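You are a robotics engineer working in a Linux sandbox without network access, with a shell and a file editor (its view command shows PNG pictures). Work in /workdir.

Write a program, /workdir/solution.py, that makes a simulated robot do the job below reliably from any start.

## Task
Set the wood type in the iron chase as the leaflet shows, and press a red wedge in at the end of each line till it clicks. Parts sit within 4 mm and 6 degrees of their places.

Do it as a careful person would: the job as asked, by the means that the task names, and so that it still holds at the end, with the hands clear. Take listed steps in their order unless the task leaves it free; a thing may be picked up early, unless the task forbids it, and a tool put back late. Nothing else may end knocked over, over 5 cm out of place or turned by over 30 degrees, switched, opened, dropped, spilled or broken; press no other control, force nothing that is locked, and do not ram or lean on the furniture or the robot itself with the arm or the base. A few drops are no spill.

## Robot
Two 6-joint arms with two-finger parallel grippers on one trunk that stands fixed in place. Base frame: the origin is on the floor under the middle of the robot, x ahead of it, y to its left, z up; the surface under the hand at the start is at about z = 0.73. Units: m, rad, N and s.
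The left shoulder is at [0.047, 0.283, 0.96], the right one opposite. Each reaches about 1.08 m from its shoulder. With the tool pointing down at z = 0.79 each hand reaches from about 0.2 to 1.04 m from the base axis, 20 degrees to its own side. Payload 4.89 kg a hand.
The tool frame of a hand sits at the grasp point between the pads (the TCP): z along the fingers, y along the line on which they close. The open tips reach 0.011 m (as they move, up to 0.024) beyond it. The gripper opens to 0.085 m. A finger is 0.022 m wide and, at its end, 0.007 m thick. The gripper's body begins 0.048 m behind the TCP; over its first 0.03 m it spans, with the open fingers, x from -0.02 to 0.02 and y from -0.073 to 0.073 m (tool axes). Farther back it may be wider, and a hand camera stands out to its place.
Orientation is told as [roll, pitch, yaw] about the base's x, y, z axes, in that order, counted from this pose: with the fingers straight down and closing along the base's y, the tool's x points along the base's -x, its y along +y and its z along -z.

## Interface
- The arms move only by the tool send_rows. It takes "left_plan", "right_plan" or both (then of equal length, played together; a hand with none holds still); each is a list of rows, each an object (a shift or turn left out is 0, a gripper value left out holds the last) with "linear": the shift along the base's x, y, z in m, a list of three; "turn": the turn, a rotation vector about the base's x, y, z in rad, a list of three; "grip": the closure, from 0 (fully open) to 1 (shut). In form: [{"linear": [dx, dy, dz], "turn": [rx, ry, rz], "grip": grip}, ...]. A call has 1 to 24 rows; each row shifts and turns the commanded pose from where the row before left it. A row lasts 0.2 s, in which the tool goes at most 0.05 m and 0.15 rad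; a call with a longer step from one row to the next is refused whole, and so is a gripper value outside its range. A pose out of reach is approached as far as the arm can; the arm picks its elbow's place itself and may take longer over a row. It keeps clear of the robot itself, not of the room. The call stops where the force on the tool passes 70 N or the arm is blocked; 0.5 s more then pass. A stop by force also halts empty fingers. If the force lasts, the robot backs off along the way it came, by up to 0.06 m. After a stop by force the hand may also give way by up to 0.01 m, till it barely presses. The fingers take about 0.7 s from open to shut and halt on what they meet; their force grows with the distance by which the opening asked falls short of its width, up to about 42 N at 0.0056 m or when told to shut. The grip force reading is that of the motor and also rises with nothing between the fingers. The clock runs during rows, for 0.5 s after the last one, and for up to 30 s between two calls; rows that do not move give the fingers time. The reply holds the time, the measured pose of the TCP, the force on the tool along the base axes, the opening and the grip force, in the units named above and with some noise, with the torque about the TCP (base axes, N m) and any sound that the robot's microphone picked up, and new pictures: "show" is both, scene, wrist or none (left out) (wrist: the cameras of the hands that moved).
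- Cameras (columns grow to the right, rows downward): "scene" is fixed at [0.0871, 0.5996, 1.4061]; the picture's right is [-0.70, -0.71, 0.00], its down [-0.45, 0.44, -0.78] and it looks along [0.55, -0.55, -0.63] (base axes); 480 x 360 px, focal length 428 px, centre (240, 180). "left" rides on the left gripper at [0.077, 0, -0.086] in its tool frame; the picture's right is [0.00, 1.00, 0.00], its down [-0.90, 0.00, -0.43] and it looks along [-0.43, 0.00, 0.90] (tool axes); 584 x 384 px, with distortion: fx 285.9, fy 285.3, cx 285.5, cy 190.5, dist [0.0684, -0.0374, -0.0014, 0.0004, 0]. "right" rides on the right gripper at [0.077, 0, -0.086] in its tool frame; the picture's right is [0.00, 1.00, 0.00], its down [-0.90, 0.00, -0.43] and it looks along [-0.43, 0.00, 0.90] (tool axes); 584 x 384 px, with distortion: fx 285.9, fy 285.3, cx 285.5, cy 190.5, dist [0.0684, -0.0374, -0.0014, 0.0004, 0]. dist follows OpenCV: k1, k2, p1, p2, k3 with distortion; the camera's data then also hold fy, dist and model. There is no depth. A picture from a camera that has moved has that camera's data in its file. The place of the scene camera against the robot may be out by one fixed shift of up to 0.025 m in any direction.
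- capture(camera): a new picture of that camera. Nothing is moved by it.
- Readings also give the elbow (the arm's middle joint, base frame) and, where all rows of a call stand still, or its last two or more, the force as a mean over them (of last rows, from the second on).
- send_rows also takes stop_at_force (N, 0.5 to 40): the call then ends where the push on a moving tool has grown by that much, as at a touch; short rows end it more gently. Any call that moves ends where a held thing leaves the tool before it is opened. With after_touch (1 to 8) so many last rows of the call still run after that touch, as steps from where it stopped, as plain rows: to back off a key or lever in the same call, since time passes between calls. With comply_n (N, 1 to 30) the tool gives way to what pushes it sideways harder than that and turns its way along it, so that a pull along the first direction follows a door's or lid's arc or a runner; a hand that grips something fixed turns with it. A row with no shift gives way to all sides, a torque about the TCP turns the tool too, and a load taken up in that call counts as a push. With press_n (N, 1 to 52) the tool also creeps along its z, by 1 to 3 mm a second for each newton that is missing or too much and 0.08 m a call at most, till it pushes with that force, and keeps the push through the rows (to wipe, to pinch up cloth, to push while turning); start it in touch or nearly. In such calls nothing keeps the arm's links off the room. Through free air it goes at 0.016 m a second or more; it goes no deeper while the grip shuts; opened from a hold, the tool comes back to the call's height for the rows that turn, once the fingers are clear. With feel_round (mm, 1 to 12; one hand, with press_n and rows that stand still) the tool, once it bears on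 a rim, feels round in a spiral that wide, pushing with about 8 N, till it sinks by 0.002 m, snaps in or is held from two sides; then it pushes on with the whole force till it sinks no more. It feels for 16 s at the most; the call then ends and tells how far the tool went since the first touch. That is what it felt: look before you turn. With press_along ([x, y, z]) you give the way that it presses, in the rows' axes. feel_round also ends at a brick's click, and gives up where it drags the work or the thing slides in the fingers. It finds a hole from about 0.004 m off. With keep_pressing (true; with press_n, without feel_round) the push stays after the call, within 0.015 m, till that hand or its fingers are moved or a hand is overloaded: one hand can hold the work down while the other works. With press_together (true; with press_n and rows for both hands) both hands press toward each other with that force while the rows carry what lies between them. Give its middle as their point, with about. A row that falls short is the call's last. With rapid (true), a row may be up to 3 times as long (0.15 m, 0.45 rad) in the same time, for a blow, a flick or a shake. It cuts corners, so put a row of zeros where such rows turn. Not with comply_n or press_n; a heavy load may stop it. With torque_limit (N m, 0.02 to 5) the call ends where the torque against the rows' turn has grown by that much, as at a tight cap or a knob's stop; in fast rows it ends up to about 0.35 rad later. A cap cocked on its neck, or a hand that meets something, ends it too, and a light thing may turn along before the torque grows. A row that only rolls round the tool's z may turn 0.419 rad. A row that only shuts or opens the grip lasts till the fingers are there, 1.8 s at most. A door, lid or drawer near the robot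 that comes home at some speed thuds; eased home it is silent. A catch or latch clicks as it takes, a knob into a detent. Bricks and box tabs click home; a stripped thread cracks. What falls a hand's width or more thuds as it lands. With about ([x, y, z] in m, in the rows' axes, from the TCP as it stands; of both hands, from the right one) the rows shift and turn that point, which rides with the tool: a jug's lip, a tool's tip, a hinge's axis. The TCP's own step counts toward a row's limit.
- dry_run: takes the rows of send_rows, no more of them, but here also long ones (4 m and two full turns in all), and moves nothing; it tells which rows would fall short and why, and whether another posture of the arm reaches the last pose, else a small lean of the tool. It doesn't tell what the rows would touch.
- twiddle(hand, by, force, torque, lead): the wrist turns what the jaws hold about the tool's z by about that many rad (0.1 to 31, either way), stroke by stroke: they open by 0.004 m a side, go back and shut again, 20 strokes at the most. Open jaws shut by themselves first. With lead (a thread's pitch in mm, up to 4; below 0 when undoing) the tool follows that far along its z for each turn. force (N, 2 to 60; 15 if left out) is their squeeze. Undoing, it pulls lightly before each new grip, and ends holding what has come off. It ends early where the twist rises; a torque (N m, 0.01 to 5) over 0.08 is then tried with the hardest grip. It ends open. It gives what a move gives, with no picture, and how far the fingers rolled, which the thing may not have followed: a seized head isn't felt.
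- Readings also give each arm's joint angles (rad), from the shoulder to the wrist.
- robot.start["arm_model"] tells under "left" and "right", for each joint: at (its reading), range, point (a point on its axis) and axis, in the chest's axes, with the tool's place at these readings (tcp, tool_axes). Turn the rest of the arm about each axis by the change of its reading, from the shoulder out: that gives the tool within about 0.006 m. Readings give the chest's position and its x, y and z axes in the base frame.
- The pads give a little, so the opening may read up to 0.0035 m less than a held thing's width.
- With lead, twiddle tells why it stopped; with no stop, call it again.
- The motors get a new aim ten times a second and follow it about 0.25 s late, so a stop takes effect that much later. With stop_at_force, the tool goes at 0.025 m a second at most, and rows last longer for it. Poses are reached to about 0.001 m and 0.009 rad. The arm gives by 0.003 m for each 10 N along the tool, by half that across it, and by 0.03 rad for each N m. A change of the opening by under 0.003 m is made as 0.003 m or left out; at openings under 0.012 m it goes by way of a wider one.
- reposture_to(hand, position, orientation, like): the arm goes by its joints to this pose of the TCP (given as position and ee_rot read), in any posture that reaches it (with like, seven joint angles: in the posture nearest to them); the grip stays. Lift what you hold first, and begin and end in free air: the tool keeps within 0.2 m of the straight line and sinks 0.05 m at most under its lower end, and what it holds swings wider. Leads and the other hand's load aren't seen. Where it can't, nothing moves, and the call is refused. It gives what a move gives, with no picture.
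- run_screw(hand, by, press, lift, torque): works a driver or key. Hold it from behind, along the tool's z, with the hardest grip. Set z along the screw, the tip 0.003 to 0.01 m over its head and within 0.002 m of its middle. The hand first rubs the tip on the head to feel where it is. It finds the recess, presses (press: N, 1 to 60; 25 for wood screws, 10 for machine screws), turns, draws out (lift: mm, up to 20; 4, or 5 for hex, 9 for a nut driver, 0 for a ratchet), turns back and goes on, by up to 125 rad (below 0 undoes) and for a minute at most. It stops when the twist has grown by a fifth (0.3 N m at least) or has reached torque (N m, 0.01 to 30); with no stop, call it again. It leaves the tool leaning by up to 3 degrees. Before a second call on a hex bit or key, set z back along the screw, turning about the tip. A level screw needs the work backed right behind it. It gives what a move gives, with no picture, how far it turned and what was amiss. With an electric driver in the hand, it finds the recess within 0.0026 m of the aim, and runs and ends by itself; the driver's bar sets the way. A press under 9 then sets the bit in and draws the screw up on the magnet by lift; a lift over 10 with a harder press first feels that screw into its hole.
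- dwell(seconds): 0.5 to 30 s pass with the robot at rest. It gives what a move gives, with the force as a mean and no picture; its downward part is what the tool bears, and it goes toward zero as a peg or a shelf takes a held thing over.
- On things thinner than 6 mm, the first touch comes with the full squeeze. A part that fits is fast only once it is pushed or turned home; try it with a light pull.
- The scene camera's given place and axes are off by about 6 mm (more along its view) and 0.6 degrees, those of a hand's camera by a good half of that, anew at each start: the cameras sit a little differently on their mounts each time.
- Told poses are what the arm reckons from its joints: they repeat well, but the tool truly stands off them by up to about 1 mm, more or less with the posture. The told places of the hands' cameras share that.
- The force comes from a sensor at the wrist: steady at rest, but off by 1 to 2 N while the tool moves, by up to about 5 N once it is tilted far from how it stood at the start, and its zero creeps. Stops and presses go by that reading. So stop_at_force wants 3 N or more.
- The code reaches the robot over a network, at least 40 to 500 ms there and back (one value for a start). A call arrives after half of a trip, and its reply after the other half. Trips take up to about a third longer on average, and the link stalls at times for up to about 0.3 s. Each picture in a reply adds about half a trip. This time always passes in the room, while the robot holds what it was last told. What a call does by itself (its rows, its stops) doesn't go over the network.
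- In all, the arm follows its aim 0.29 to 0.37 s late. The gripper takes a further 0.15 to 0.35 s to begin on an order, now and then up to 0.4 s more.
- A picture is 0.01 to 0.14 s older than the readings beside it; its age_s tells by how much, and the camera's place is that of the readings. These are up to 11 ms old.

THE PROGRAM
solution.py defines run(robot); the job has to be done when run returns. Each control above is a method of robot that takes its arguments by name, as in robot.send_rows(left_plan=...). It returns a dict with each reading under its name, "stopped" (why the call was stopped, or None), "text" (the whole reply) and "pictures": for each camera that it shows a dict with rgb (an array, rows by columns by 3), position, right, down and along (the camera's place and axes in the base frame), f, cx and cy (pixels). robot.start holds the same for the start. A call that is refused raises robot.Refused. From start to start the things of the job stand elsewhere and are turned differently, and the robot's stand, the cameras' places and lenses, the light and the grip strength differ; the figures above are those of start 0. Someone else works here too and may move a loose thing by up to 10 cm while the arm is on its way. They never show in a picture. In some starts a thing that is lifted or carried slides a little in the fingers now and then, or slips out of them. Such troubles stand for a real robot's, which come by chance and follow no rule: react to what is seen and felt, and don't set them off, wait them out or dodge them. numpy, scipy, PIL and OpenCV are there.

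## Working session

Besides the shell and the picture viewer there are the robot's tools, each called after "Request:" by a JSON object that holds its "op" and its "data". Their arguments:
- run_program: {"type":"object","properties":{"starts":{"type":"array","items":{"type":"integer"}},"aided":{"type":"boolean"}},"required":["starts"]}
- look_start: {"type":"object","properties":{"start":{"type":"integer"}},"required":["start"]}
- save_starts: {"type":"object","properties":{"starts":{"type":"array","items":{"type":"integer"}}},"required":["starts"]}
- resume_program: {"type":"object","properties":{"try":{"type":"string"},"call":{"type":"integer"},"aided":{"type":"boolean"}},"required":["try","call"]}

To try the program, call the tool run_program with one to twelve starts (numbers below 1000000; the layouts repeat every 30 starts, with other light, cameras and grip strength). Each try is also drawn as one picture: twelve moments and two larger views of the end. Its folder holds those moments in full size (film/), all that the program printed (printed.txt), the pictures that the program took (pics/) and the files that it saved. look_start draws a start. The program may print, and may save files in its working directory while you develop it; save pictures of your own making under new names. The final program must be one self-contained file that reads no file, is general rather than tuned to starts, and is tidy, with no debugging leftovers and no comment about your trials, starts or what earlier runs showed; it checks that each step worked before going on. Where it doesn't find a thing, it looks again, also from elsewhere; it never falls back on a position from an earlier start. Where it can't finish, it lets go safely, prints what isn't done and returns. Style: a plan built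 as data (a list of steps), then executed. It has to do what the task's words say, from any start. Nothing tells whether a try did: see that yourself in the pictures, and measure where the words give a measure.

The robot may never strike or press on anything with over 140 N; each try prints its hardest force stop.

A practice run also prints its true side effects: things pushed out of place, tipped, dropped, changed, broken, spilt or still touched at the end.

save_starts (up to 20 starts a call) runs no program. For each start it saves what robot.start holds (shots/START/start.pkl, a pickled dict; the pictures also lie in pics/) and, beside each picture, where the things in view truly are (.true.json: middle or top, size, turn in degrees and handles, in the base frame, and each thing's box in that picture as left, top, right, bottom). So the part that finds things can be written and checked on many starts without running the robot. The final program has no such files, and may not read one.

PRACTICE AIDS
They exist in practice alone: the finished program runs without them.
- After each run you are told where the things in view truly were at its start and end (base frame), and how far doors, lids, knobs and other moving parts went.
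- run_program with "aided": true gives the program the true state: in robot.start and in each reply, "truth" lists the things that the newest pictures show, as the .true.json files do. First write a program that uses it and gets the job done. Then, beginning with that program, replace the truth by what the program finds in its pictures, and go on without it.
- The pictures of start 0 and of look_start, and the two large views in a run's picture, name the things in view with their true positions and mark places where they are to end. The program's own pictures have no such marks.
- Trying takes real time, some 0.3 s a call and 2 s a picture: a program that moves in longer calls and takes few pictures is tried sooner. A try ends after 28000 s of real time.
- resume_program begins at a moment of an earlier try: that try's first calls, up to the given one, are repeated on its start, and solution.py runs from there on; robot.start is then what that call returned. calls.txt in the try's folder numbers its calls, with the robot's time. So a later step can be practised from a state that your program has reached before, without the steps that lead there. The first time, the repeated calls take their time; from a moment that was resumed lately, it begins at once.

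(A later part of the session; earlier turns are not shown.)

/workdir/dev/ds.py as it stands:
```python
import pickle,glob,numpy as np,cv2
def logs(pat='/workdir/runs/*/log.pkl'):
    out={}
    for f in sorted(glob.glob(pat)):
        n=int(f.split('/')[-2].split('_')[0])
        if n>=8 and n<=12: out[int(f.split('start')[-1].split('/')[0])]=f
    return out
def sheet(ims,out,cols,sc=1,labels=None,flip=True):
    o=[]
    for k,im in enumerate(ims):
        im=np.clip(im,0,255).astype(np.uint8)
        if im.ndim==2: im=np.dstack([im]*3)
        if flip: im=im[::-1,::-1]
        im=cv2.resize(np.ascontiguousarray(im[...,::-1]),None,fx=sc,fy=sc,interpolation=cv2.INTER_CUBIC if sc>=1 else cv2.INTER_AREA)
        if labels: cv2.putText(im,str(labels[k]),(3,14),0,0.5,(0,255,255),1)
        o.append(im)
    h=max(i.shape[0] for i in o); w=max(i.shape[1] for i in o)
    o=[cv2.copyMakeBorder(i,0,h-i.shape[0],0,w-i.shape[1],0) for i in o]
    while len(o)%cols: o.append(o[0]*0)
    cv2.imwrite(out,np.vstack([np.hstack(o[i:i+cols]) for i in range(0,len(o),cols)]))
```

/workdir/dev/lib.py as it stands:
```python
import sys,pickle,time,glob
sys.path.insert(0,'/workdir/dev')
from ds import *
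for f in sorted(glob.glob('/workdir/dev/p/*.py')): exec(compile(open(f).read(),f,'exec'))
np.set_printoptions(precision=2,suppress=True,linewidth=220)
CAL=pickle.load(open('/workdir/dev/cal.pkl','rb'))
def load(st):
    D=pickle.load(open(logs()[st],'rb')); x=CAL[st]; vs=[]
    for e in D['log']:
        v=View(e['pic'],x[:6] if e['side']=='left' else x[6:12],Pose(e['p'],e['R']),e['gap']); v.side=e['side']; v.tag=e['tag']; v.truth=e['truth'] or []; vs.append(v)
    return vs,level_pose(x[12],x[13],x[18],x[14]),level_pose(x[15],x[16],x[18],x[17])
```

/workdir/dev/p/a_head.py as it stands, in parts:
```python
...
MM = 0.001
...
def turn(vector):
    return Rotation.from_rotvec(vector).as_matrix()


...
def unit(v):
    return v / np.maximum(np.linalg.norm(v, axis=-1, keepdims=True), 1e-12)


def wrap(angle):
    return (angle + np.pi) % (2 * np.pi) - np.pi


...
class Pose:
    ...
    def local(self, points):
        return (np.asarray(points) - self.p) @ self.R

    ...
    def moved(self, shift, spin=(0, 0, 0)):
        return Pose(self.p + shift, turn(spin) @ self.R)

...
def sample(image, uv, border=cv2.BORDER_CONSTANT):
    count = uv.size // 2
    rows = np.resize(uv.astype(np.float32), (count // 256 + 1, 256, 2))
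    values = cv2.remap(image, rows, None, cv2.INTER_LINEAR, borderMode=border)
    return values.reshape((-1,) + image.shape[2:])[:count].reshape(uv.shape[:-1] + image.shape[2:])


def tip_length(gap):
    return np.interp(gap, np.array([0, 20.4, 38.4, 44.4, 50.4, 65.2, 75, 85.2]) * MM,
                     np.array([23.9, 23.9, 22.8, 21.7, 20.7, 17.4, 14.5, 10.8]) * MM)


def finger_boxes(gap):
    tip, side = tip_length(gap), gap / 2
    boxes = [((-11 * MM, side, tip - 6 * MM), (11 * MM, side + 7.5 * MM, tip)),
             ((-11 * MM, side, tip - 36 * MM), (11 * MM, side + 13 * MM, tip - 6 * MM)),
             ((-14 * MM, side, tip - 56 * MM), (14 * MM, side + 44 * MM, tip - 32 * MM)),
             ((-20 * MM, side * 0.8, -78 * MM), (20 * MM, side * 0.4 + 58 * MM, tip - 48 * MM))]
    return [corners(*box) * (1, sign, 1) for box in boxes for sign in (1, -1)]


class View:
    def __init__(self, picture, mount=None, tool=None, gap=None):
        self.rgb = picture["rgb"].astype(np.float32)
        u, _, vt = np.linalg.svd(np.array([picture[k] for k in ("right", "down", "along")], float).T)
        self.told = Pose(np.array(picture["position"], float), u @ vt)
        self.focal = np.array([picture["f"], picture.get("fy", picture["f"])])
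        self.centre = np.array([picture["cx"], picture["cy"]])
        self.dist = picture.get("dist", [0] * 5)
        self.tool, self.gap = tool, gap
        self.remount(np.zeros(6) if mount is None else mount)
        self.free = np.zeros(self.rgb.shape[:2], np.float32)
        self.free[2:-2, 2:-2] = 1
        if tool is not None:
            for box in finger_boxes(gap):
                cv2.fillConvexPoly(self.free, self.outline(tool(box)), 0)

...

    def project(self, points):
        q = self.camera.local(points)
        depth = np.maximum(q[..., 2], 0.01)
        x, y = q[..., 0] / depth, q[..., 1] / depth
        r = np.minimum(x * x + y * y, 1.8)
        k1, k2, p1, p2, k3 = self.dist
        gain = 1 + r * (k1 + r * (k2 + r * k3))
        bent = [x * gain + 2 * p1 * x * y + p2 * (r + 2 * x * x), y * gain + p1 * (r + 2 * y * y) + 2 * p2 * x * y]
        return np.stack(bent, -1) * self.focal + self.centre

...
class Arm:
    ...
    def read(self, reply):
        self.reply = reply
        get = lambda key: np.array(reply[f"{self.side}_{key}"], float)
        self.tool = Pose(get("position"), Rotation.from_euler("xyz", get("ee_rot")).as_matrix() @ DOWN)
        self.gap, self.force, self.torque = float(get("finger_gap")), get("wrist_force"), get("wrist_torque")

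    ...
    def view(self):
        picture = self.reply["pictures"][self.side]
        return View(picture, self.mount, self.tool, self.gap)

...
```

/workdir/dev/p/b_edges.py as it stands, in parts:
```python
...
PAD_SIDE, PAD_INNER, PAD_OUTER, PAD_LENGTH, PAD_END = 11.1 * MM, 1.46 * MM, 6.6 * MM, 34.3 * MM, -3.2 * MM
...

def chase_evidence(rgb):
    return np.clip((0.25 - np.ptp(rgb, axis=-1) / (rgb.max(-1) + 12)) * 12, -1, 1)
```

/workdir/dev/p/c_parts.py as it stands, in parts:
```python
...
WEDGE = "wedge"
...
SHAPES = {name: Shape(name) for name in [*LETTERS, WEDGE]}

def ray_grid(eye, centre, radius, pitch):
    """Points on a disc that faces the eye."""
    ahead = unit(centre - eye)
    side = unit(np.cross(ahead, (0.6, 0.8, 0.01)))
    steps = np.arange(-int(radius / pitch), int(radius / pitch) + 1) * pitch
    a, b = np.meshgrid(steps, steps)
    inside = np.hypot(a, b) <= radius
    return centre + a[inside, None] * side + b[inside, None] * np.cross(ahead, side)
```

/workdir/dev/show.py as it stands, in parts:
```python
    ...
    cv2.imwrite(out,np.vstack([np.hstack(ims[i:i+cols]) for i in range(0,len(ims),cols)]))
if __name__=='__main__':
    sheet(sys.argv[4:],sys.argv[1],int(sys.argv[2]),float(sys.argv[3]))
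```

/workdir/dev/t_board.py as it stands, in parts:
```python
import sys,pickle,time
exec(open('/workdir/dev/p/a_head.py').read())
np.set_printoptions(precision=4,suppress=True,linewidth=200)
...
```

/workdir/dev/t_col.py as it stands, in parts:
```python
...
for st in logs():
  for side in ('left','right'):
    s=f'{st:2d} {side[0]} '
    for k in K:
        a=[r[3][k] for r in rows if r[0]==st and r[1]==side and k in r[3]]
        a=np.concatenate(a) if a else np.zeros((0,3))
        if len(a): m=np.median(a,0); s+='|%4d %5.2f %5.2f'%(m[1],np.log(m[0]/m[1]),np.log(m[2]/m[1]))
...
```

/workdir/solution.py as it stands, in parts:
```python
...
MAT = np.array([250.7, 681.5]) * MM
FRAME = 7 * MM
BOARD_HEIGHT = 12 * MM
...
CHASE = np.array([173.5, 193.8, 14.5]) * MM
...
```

View /workdir/tmp/a.png

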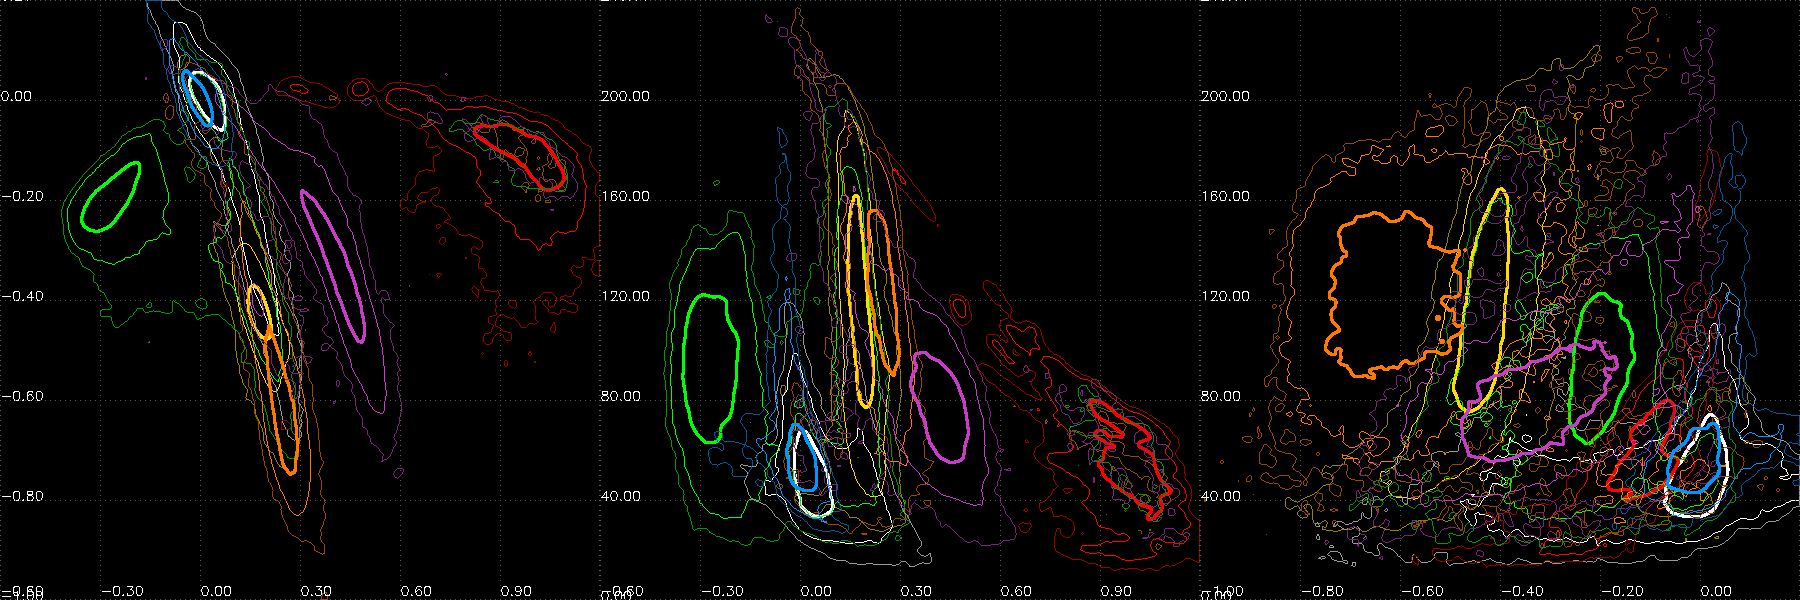

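```bash
cd /workdir/dev/p && python3 - <<'E'
s=open('a_head.py').read()
a=s.index('def finger_boxes'); b=s.index('class View')
s=s[:a]+'''def finger_hulls(gap):
    """Corner points of convex bodies that enclose each finger's end, its shank and its links."""
    tip, side = tip_length(gap) / MM, gap / MM / 2
    outlines = [(11.5, [(side, tip), (side + 7.5, tip), (side + 7.5, tip - 6), (side, tip - 6)]),
                (11.5, [(side, tip - 5), (side + 9, tip - 5), (side + 13, tip - 12), (side + 14, tip - 42), (side, tip - 42)]),
                (14, [(side + 2, tip - 38), (side + 15, tip - 35), (side + 34, tip - 44), (side / 2 + 52, -52),
                      (side / 2 + 52, -78), (side / 2, -78)])]
    return [np.array([(x, sign * y, z) for y, z in outline for x in (-depth, depth)]) * MM
            for depth, outline in outlines for sign in (1, -1)]


'''+s[b:]
s=s.replace("for box in finger_boxes(gap):\n                cv2.fillConvexPoly(self.free, self.outline(tool(box)), 0)","for hull in finger_hulls(gap):\n                cv2.fillConvexPoly(self.free, self.outline(tool(hull)), 0)")
s=s.replace('''    def project(self, points):''','''    def balance(self, white):
        """Takes out the colour cast and tells for each pixel how much it looks like wood, ink, red or mat."""
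        red, green, blue = np.moveaxis(np.log(cv2.GaussianBlur(self.rgb, (0, 0), 0.6) / white + 3), -1, 0)
        yellow = green - blue
        warm = red - green - 0.38 * yellow
        plain = ramp(warm, -0.24, -0.07) * ramp(warm, 0.19, 0.06)
        wood = ramp(yellow, 0.12, 0.34)
        ink = (1 - wood) * ramp(green, np.log(190), np.log(130))
        self.colours = np.dstack([plain * wood, plain * ink, ramp(red - green - yellow, 0.16, 0.6)]).astype(np.float32)
        self.mat = (ramp(warm, -0.1, -0.2) * ramp(yellow, 0.02, 0.1) * ramp(warm, -0.7, -0.55)).astype(np.float32)

    def project(self, points):''')
s=s.replace('''def wrap(angle):''','''def ramp(values, start, end):
    return np.clip((values - start) / (end - start), 0, 1)


def wrap(angle):''')
open('a_head.py','w').write(s)
s=open('b_edges.py').read()
s=s[:s.index('def chase_evidence')]+'''def pad_colour(views):
    """The colour that grey takes on in these pictures."""
    pads = [sample(view.rgb, view.project(view.tool(
        [(PAD_SIDE, side * (view.gap / 2 + 4 * MM), tip_length(view.gap) - back * MM)
         for side in (1, -1) for back in range(8, 30)]))).mean(0) for view in views]
    return np.median([colour / colour[1] for colour in pads], 0).astype(np.float32)
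'''
open('b_edges.py','w').write(s)
s=open('../lib.py').read()
s=s.replace("    return vs,level","""    for side in ('left','right'):
        w=pad_colour([v for v in vs if v.side==side and v.tag in('survey','overview')])
        for v in vs:
            if v.side==side: v.balance(w)
    return vs,level""")
open('../lib.py','w').write(s)
E
cat > ../t_cls.py <<'E'
from lib import *
ims=[]
for st,ks in ((7,(5,8,11,25)),(28,(4,11,19,24)),(12,(3,12,20,26)),(16,(8,13,22,24))):
    vs,b,c=load(st)
    for k in ks[:int(sys.argv[1])]:
        v=vs[min(k,len(vs)-1)]; im=v.rgb.copy(); edge=cv2.morphologyEx(v.free,cv2.MORPH_GRADIENT,np.ones((2,2)))>0; im[edge]=(255,255,0)
        ims+=[im,v.colours@np.array([[255,220,0],[80,120,255],[255,0,0]])+v.mat[...,None]*(0,70,0)]
sheet(ims,'/workdir/tmp/a.png',4,0.84)
E
cd ..; python3 t_cls.py 3
```

```text
(no output)
```

View /workdir/tmp/a.png

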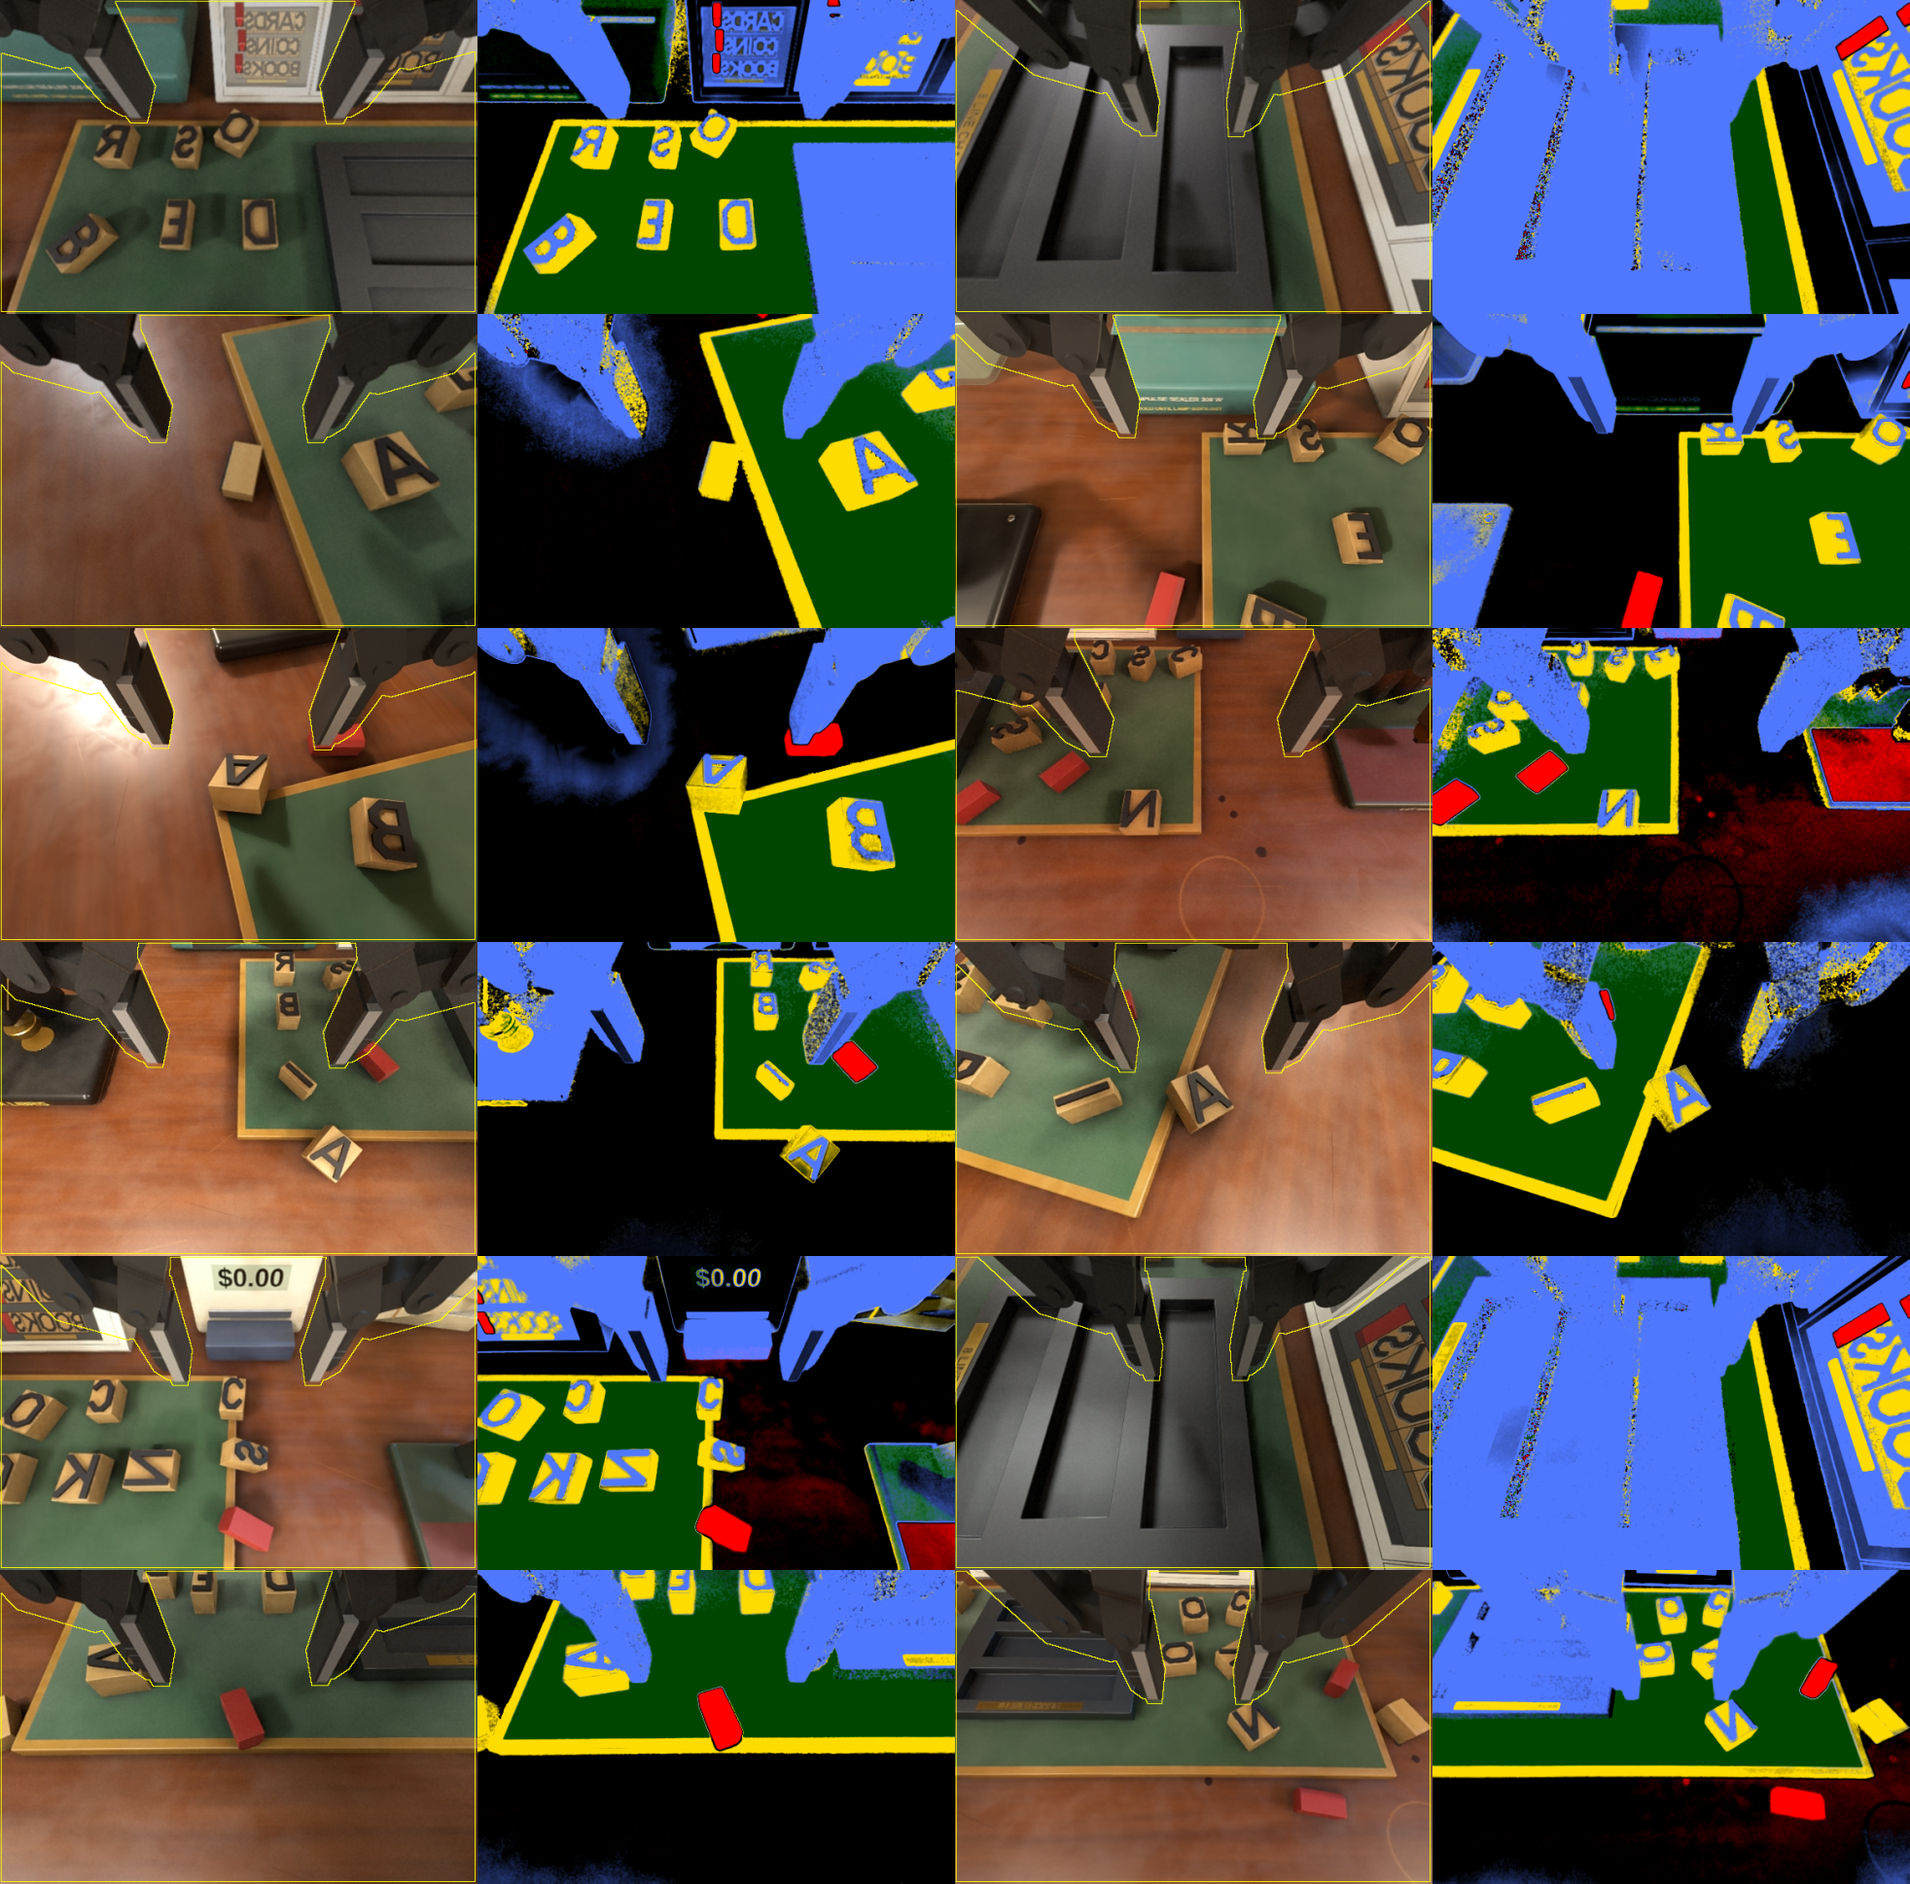

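```bash
cd /workdir/dev/p && python3 - <<'E'
s=open('c_parts.py').read()
s=s[:s.index('def ray_grid')]
open('c_parts.py','w').write(s)
E
cat > d_fit.py <<'E'
@dataclass(eq=False)
class Box:
    """Something solid, with the colours (wood, ink, red) that it may show."""
    pose: Pose
    half: np.ndarray
    shows: tuple = (1, 1, 1)

    def cut(self, eye, rays, margin):
        """Where rays enter and leave the box."""
        eye, rays = self.pose.local(eye), rays @ self.pose.R + 1e-9
        low, high = (-self.half - margin - eye) / rays, (self.half + margin - eye) / rays
        return np.minimum(low, high).max(-1), np.maximum(low, high).min(-1)

    def distance(self, points):
        out = np.abs(self.pose.local(points)) - self.half
        return np.linalg.norm(np.maximum(out, 0), axis=-1) + np.minimum(out.max(-1), 0)

    @property
    def heights(self):
        return self.pose.p[2] + np.abs(self.pose.R[2]) @ self.half * np.array([-1, 1])


def box_in(frame, low, high, shows):
    low, high = np.array(low), np.array(high)
    return Box(frame @ Pose((low + high) / 2), np.abs(high - low) / 2, shows)


class Part(Box):
    def __init__(self, shape, pose):
        super().__init__(pose, shape.half, (0, 0, 1) if shape.name == WEDGE else (1, 1, 0))
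        self.shape = shape

    @property
    def tilt(self):
        return np.arccos(np.clip(self.pose.R[2, 2], -1, 1))


class Patch:
    """One picture's colours round a point, on a square of rays, with what other things hide or explain."""
    PITCH, SIZE = 0.75 * MM, 54

    def __init__(self, view, centre, boxes, part=None):
        self.eye = view.camera.p
        ahead = unit(centre - self.eye)
        side = unit(np.cross(ahead, view.camera.R[:, 1]))
        self.centre, self.axes = centre, np.array([side, np.cross(ahead, side)])
        steps = np.arange(-self.SIZE, self.SIZE + 1) * self.PITCH
        points = centre + np.dstack(np.meshgrid(steps, steps)) @ self.axes
        self.rays = unit(points - self.eye)
        distance = np.linalg.norm(centre - self.eye)
        self.pixel = distance / view.focal[0]
        uv = view.project(points)
        self.seen, self.weight = sample(view.colours, uv), sample(view.free, uv)
        self.plain = np.ones_like(self.seen)
        depth = part.cut(self.eye, self.rays, 0)[0] if part else distance - 12 * MM
        foot = part.heights[0] if part else centre[2] - 8 * MM
        for box in boxes:
            enter, leave = box.cut(self.eye, ahead, 60 * MM)
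            if box is not part and enter < leave:
                enter, leave = box.cut(self.eye, self.rays, 0.4 * MM + 0.5 * self.pixel)
                hit = (enter < leave) & (leave > 0)
                self.plain[hit] *= 1 - np.array(box.shows)
                if box.heights[1] > foot + 2.5 * MM:
                    self.weight[hit & (enter < depth - 2 * MM)] = 0
        self.visible = self.weight[30:-30, 30:-30].mean()
        self.weight *= min(1.0, 0.2 / distance) ** 2

    def smoothed(self, stride):
        """Weight, colours and background, blurred to suit every stride-th ray, and the width of that blur."""
        def blur(image):
            return cv2.GaussianBlur(image, (0, 0), 0.55 * stride)
        weight = blur(self.weight)
        seen = blur(self.seen * self.weight[..., None]) / (weight[..., None] + 1e-6)
        return weight, seen, blur(self.plain), np.hypot(1.8 * stride * self.PITCH, 1.5 * self.pixel)

    def near(self, part, stride, margin):
        """The rays that pass near a part, with their weights, colours and background."""
        weight, seen, plain, blur = self.smoothed(stride)
        rays, weight, seen, plain = (a[::stride, ::stride] for a in (self.rays, weight, seen, self.plain))
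        enter, leave = part.cut(self.eye, rays, margin)
        use = (enter < leave) & (weight > 0.01)
        return self.eye, rays[use], weight[use] * (stride * self.PITCH / MM) ** 2, seen[use], plain[use], blur


def paint(shape, places, turns, eye, rays, blur):
    return shape.paint(np.einsum("hi,hij->hj", eye - places, turns)[:, None], rays @ turns, blur)


def mismatch(shape, poses, pixels):
    """Weighted differences between the shape at each pose and the pictures, and how much of them it covers."""
    places, turns = np.array([pose.p for pose in poses]), np.array([pose.R for pose in poses])
    errors, area = [], 0
    for eye, rays, weight, seen, plain, blur in pixels:
        painted = paint(shape, places, turns, eye, rays, blur)
        cover = painted.sum(-1, keepdims=True)
        errors.append(((painted - seen * (plain + cover * (1 - plain))) * np.sqrt(weight)[:, None]).reshape(len(poses), -1))
        area += cover[0, :, 0] @ weight
    return np.concatenate(errors, 1), area


FREE = np.array([20 * MM] * 3 + [0.5] * 3)
LEVEL = np.array([20 * MM, 20 * MM, 1e-6, 1e-6, 1e-6, 0.5])


def fit_part(part, patches, spread, strides):
    """The part, moved to where it best matches the patches, with its gain over nothing there and its misfit."""
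    pose, change = part.pose, np.zeros(6)
    steps = np.diag([0.2 * MM] * 3 + [0.012] * 3)[spread > 1e-5]
    free = np.flatnonzero(spread > 1e-5)
    for stride in strides:
        pixels = [patch.near(Part(part.shape, pose), stride, (1.5 + stride) * MM) for patch in patches]
        for _ in range(2):
            errors, _ = mismatch(part.shape, [pose] + [pose.moved(s[:3], s[3:]) for s in steps], pixels)
            slope = (errors[1:] - errors[0]) / steps.sum(1)[:, None]
            prior = 2 / spread[free] ** 2
            step = -np.linalg.solve(slope @ slope.T + np.diag(prior), slope @ errors[0] + prior * change[free])
            change[free] += 1.3 * step / max(1, np.abs(step / steps.sum(1)).max() / 12)
            pose = part.pose.moved(change[:3], change[3:])
    return rate(Part(part.shape, pose), patches, strides[-1])


def rate(part, patches, stride=1):
    """Notes on the part how much of the patches it explains (gain), and how badly for its size (misfit)."""
    pixels = [patch.near(part, stride, 2 * MM) for patch in patches]
    errors, part.area = mismatch(part.shape, [part.pose], pixels)
    cost = (errors ** 2).sum()
    part.gain = sum(((seen * plain) ** 2).sum(1) @ weight for _, _, weight, seen, plain, _ in pixels) - cost
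    part.misfit = cost / (part.area + 1) if part.area > 50 else np.inf
    return part


def turns_with(ups, count):
    """Turns that bring each of these directions of a part upright, at count headings."""
    raised = Rotation.concatenate([Rotation.align_vectors([Z], [up])[0] for up in ups]).as_matrix()
    return np.concatenate([turn(2 * np.pi * k / count * Z) @ raised for k in range(count)])


def sphere(count):
    z = 1 - 2 * (np.arange(count) + 0.5) / count
    angle = np.arange(count) * np.pi * (3 - np.sqrt(5))
    return np.c_[np.sqrt(1 - z * z) * np.cos(angle), np.sqrt(1 - z * z) * np.sin(angle), z]


UPRIGHT = turns_with([Z], 30)
ANY_WAY = turns_with(np.r_[np.eye(3), -np.eye(3), sphere(70)], 18)


def guesses(shapes, turns, patches, count):
    """The parts, among all these shapes and turns near the patches' centre, that explain most."""
    centre, stride = patches[0].centre, 3
    shifts = np.array(list(itertools.product(*[np.arange(-12, 13, 3)] * 2, np.arange(-12, 13, 3)))) * MM
    inner = np.arange(Patch.SIZE - 36, Patch.SIZE + 37, stride)
    u, v = np.meshgrid(inner, inner)
    spots = np.c_[u.ravel(), v.ravel()][np.hypot(u - Patch.SIZE, v - Patch.SIZE).ravel() < 37]
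    gains = np.zeros((len(shapes), len(turns), len(shifts)), np.float32)
    for patch in patches:
        weight, seen, plain, blur = patch.smoothed(stride)
        favour = weight[..., None] * (((seen * plain) ** 2 - seen ** 2).sum(-1, keepdims=True) - 0.85 + 2 * seen)
        favour = sample(favour.astype(np.float32), spots + (shifts @ patch.axes.T / Patch.PITCH)[:, None])
        rays = patch.rays[spots[:, 1], spots[:, 0]]
        for gain, shape in zip(gains, shapes):
            for first in range(0, len(turns), 150):
                some = turns[first:first + 150]
                painted = paint(shape, centre[None].repeat(len(some), 0), some, patch.eye, rays, blur)
                gain[first:first + 150] += painted.reshape(len(some), -1) @ favour.reshape(len(shifts), -1).T
    found = []
    for index in np.argsort(-gains.max(2), axis=None)[:40 * count]:
        kind, k = divmod(index, len(turns))
        twins = [turns[k], turns[k] * (-1, -1, 1)][:1 + shapes[kind].symmetric]
        if not any(other.shape is shapes[kind] and np.sum(other.pose.R * R) > 2.85 for other in found for R in twins):
            found.append(Part(shapes[kind], Pose(centre + shifts[gains[kind, k].argmax()], turns[k])))
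            if len(found) == count:
                break
    return found


def fixtures(board, chase):
    """The board's frame, the chase, and the things that stand behind the board and to its sides."""
    (x, y), (cx, cy, cz) = MAT / 2, CHASE / 2 * (1, 1, 2)
    boxes = [box_in(board, (-x - FRAME, side * y, -BOARD_HEIGHT), (x + FRAME, side * (y + FRAME), 0), (1, 0, 0)) for side in (1, -1)]
    boxes += [box_in(board, (side * x, -y, -BOARD_HEIGHT), (side * (x + FRAME), y, 0), (1, 0, 0)) for side in (1, -1)]
    boxes.append(box_in(board, (x + FRAME + 25 * MM, -0.6, -BOARD_HEIGHT), (0.6, 0.6, 0.25), (1, 1, 1)))
    boxes.append(box_in(chase, (-cx, -cy, 0), (cx, cy, cz - POCKET_DEPTH), (0, 1, 0)))
    walls = [cx] + [(1 - line) * POCKET_PITCH + side * POCKET_WIDTH / 2 for line in range(3) for side in (1, -1)] + [-cx]
    boxes += [box_in(chase, (a, -cy, 0), (b, cy, cz), (b == -cx, 1, 0)) for a, b in zip(walls[::2], walls[1::2])]
    boxes += [box_in(chase, (a, side * length / 2, 0), (b, side * cy, cz), (0, 1, 0))
              for a, b, length in zip(walls[1::2], walls[2::2], POCKET_LENGTHS) for side in (1, -1)]
    return boxes
E
cat > ../t_fit.py <<'E'
from lib import *
def heat_points(board):
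    xs=np.arange(-0.28,0.165,0.003); ys=np.arange(-0.48,0.48,0.003)
    return board(np.stack(np.broadcast_arrays(xs[:,None],ys[None,:],0.010),-1))
def patches_at(vs,centre,boxes,part=None,n=4):
    c=[v for v in vs if sample(v.free,v.project(centre[None]+np.array([(0,0,0),(.01,0,0),(-.01,0,0),(0,.01,0),(0,-.01,0)]))).mean()>0.3]
    c.sort(key=lambda v:np.linalg.norm(v.camera.p-centre))
    P=[Patch(v,centre,boxes,part) for v in c[:n+2]]
    P.sort(key=lambda p:-p.visible*p.weight.max())
    return P[:n]
def show(part,P):
    out=[]
    for p in P[:3]:
        pt=paint(part.shape,part.pose.p[None],part.pose.R[None],p.eye,p.rays.reshape(-1,3),0.001)[0].reshape(p.seen.shape)
        M=np.array([[255,220,0],[80,120,255],[255,0,0]])
        im=(p.seen@M)*(0.3+0.7*(p.weight>0))[...,None]*(0.6+0.4*p.plain.min(-1,keepdims=True))
        im=cv2.resize(im.astype(np.float32),None,fx=1.5,fy=1.5); pt=cv2.resize(pt,None,fx=1.5,fy=1.5)
        lab=np.where(pt.sum(-1)>0.5,pt.argmax(-1)+1,0).astype(np.uint8)
        im[cv2.morphologyEx(lab,cv2.MORPH_GRADIENT,np.ones((2,2)))>0]=255
        out.append(im)
    while len(out)<3: out.append(out[0]*0)
    return np.hstack(out)
if __name__=='__main__':
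  ims=[];lab=[]
  for st in map(int,sys.argv[1:]):
    vs,b,c=load(st); fx=fixtures(b,c); sv=[v for v in vs if v.tag in('survey','overview')]
    for t in sv[0].truth:
        if 'press' in t['name']: continue
        t0=time.time()
        name=WEDGE if 'wedge' in t['name'] else t['name'][7].upper()
        ctr=np.array(t['centre'])+(0.004,-0.003,0); ctr[2]=0.75
        P=patches_at(sv if t['tilt']<3 else vs[2:],ctr,fx)
        shapes=list(SHAPES.values()) if t['tilt']<3 else [SHAPES[n] for n in {name,'S','C','I'}]
        G=guesses(shapes,UPRIGHT if t['tilt']<3 else ANY_WAY,P[:3],5 if t['tilt']<3 else 16); t1=time.time()
        F=sorted([fit_part(g,P,FREE,(3,2)) for g in G],key=lambda p:-p.gain)
        P=patches_at(sv if t['tilt']<3 else vs[2:],F[0].pose.p,fx,F[0])
        F=sorted([fit_part(g,P,FREE,(2,1)) for g in F[:3]],key=lambda p:-p.gain); f=F[0]
        print(st,name,f.shape.name,'OK ' if f.shape.name==name else 'BAD',(f.pose.p-t['centre'])*1000,'yaw %.1f tilt %.1f/%d'%(np.degrees(wrap((f.pose.yaw-np.radians(t['yaw']))*(1+f.shape.symmetric)))/(1+f.shape.symmetric),np.degrees(f.tilt),t['tilt']),[(p.shape.name,round(p.gain/f.area,2),round(p.misfit,3)) for p in F].__repr__().replace('np.float64','').replace('np.float32',''),len(P),'%.1f %.1f'%(t1-t0,time.time()-t1))
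        ims.append(show(f,P)); lab.append(f'{st} {name}')
  sheet(ims,'/workdir/tmp/a.png',4,1,lab)
E
cd ..; python3 t_fit.py 7 10
```

```text
7 C C OK  [ 0.26 -0.29  0.88] yaw 0.6 tilt 5.0/0 [('C', (0.79), (0.105)), ('C', (0.79), (0.105)), ('E', (0.69), (0.217))] 4 0.3 0.7
7 A A OK  [0.34 0.06 0.72] yaw 0.1 tilt 1.6/0 [('A', (0.82), (0.1)), ('A', (0.55), (0.347)), ('A', (0.55), (0.349))] 4 0.3 0.8
7 R R OK  [-0.34 -0.26  1.23] yaw 1.2 tilt 5.1/0 [('R', (0.62), (0.122)), ('K', (0.5), (0.225)), ('B', (0.48), (0.263))] 4 0.4 0.7
7 D D OK  [ 0.32 -0.07  1.19] yaw 0.7 tilt 1.8/0 [('D', (0.76), (0.107)), ('D', (0.76), (0.107)), ('O', (0.71), (0.146))] 4 0.4 0.7
7 S S OK  [ 0.43 -0.28  0.37] yaw 0.1 tilt 1.8/0 [('S', (0.56), (0.068)), ('C', (0.4), (0.224)), ('C', (0.39), (0.228))] 3 0.5 0.5
7 C C OK  [ 0.18 -0.12  0.98] yaw 0.9 tilt 2.1/0 [('C', (0.78), (0.125)), ('C', (0.78), (0.126)), ('C', (0.66), (0.237))] 4 0.5 0.6
7 O O OK  [-0.07 -0.38  1.09] yaw 1.4 tilt 3.2/0 [('O', (0.6), (0.135)), ('O', (0.6), (0.136)), ('D', (0.53), (0.222))] 4 0.3 0.7
7 I I OK  [ 0.47 -0.08  1.2 ] yaw -69.3 tilt 124.6/90 [('I', (0.85), (0.036)), ('I', (0.85), (0.036)), ('I', (0.85), (0.036))] 4 2.6 1.0
7 N N OK  [0.26 0.12 1.37] yaw 0.2 tilt 27.0/24 [('N', (0.71), (0.038)), ('N', (0.71), (0.038)), ('N', (0.71), (0.038))] 4 3.5 1.2
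7 S S OK  [-0.38 -0.36  1.07] yaw 0.1 tilt 4.4/0 [('S', (0.59), (0.161)), ('C', (0.51), (0.233)), ('C', (0.51), (0.235))] 4 0.3 0.6
7 B B OK  [ 0.21 -0.27  0.78] yaw 0.9 tilt 2.4/0 [('B', (0.77), (0.096)), ('B', (0.69), (0.169)), ('R', (0.63), (0.218))] 4 0.3 0.6
7 O O OK  [-0.43  0.12  1.3 ] yaw 0.7 tilt 3.7/0 [('O', (0.36), (0.182)), ('O', (0.36), (0.183)), ('D', (0.29), (0.265))] 4 0.3 0.7
7 O O OK  [ 0.12 -0.49  1.48] yaw 0.6 tilt 1.4/0 [('O', (0.81), (0.091)), ('O', (0.81), (0.091)), ('D', (0.72), (0.194))] 4 0.3 0.7
7 K K OK  [ 0.18 -0.    1.3 ] yaw 0.5 tilt 2.9/0 [('K', (0.83), (0.092)), ('R', (0.62), (0.313)), ('N', (0.52), (0.37))] 4 0.3 0.6
7 S S OK  [ 0.38 -0.12  0.88] yaw -0.2 tilt 2.6/0 [('S', (0.72), (0.078)), ('C', (0.57), (0.217)), ('C', (0.57), (0.221))] 4 0.3 0.6
7 wedge wedge OK  [-0.08 -0.32  0.83] yaw 0.6 tilt 4.8/0 [('wedge', (0.95), (0.01)), ('wedge', (0.95), (0.01)), ('wedge', (0.94), (0.026))] 3 0.3 0.2
10 C C OK  [-0.   -0.09  0.09] yaw 1.2 tilt 5.5/0 [('C', (0.55), (0.121)), ('C', (0.55), (0.121)), ('E', (0.45), (0.24))] 3 0.3 0.4
10 A A OK  [ 0.38 -0.13  0.02] yaw -0.0 tilt 1.3/0 [('A', (0.6), (0.078)), ('A', (0.6), (0.078)), ('A', (0.31), (0.334))] 4 0.3 0.7
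10 R R OK  [-0.13 -0.86  0.81] yaw 1.1 tilt 4.9/0 [('R', (0.66), (0.119)), ('K', (0.55), (0.225)), ('B', (0.54), (0.257))] 4 0.3 0.6
10 D D OK  [ 0.29 -0.27  0.5 ] yaw 0.2 tilt 3.2/0 [('D', (0.76), (0.122)), ('D', (0.76), (0.122)), ('O', (0.71), (0.164))] 4 0.3 0.7
10 S I BAD [0.03 0.23 4.09] yaw 6.6 tilt 112.3/90 [('I', (0.87), (0.081)), ('I', (0.87), (0.081)), ('S', (0.87), (0.083))] 4 2.7 1.0
10 C C OK  [-0.55 -0.46  0.51] yaw 0.8 tilt 3.4/0 [('C', (0.64), (0.127)), ('C', (0.64), (0.127)), ('E', (0.52), (0.267))] 4 0.3 0.6
10 O O OK  [-0.35 -0.51  0.08] yaw 1.3 tilt 3.6/0 [('O', (0.58), (0.157)), ('O', (0.57), (0.162)), ('D', (0.5), (0.246))] 4 0.3 0.7
10 I I OK  [ 0.06 -0.19  0.57] yaw 0.3 tilt 2.0/0 [('I', (0.74), (0.081)), ('I', (0.74), (0.081)), ('I', (0.74), (0.082))] 4 0.3 0.4
10 N N OK  [-0.06  0.16  0.39] yaw 3.6 tilt 6.0/0 [('N', (0.41), (0.132)), ('K', (0.3), (0.269)), ('I', (0.28), (0.228))] 4 0.3 0.6
10 S S OK  [-0.31 -0.8   0.72] yaw 0.3 tilt 3.6/0 [('S', (0.63), (0.144)), ('C', (0.54), (0.22)), ('C', (0.54), (0.222))] 4 0.3 0.6
10 B B OK  [ 0.24 -0.71  0.86] yaw 0.5 tilt 1.3/0 [('B', (0.74), (0.101)), ('B', (0.68), (0.163)), ('R', (0.63), (0.204))] 4 0.3 0.6
10 O O OK  [ 0.1  -0.39  0.85] yaw 1.2 tilt 2.5/0 [('O', (0.73), (0.138)), ('O', (0.73), (0.138)), ('D', (0.65), (0.231))] 4 0.3 0.7
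10 O O OK  [ 0.05 -0.19  0.6 ] yaw 0.6 tilt 3.5/0 [('O', (0.76), (0.097)), ('O', (0.76), (0.097)), ('D', (0.66), (0.203))] 4 0.3 0.7
10 K K OK  [-0.02 -0.64  0.76] yaw 0.4 tilt 2.2/0 [('K', (0.78), (0.064)), ('K', (0.78), (0.064)), ('R', (0.55), (0.308))] 4 0.2 0.6
10 S S OK  [-0.64 -0.2   1.23] yaw -3.9 tilt 49.1/44 [('S', (0.59), (0.085)), ('S', (0.59), (0.085)), ('S', (0.59), (0.085))] 4 2.4 1.0
10 wedge wedge OK  [-0.87 -0.59  0.9 ] yaw 16.0 tilt 86.5/90 [('wedge', (0.94), (0.037)), ('wedge', (0.94), (0.037)), ('wedge', (0.94), (0.042))] 4 2.8 0.5
```

```bash
cd /workdir; ls dev dev/p; wc -l dev/p/*
```

```text
dev:
base0.py
base1.py
cal.pkl
cam0.py
chk1.py
chk2.py
chk3.py
chk4.py
chk5.py
col.pkl
ds.py
lib.py
p
show.py
t_board.py
t_cal.py
t_cls.py
t_col.py
t_col2.py
t_fit.py
t_geo.py
t_gl.py
x_collect.py

dev/p:
a_head.py
b_edges.py
c_parts.py
d_fit.py
  247 dev/p/a_head.py
  118 dev/p/b_edges.py
   75 dev/p/c_parts.py
  188 dev/p/d_fit.py
  628 total
```

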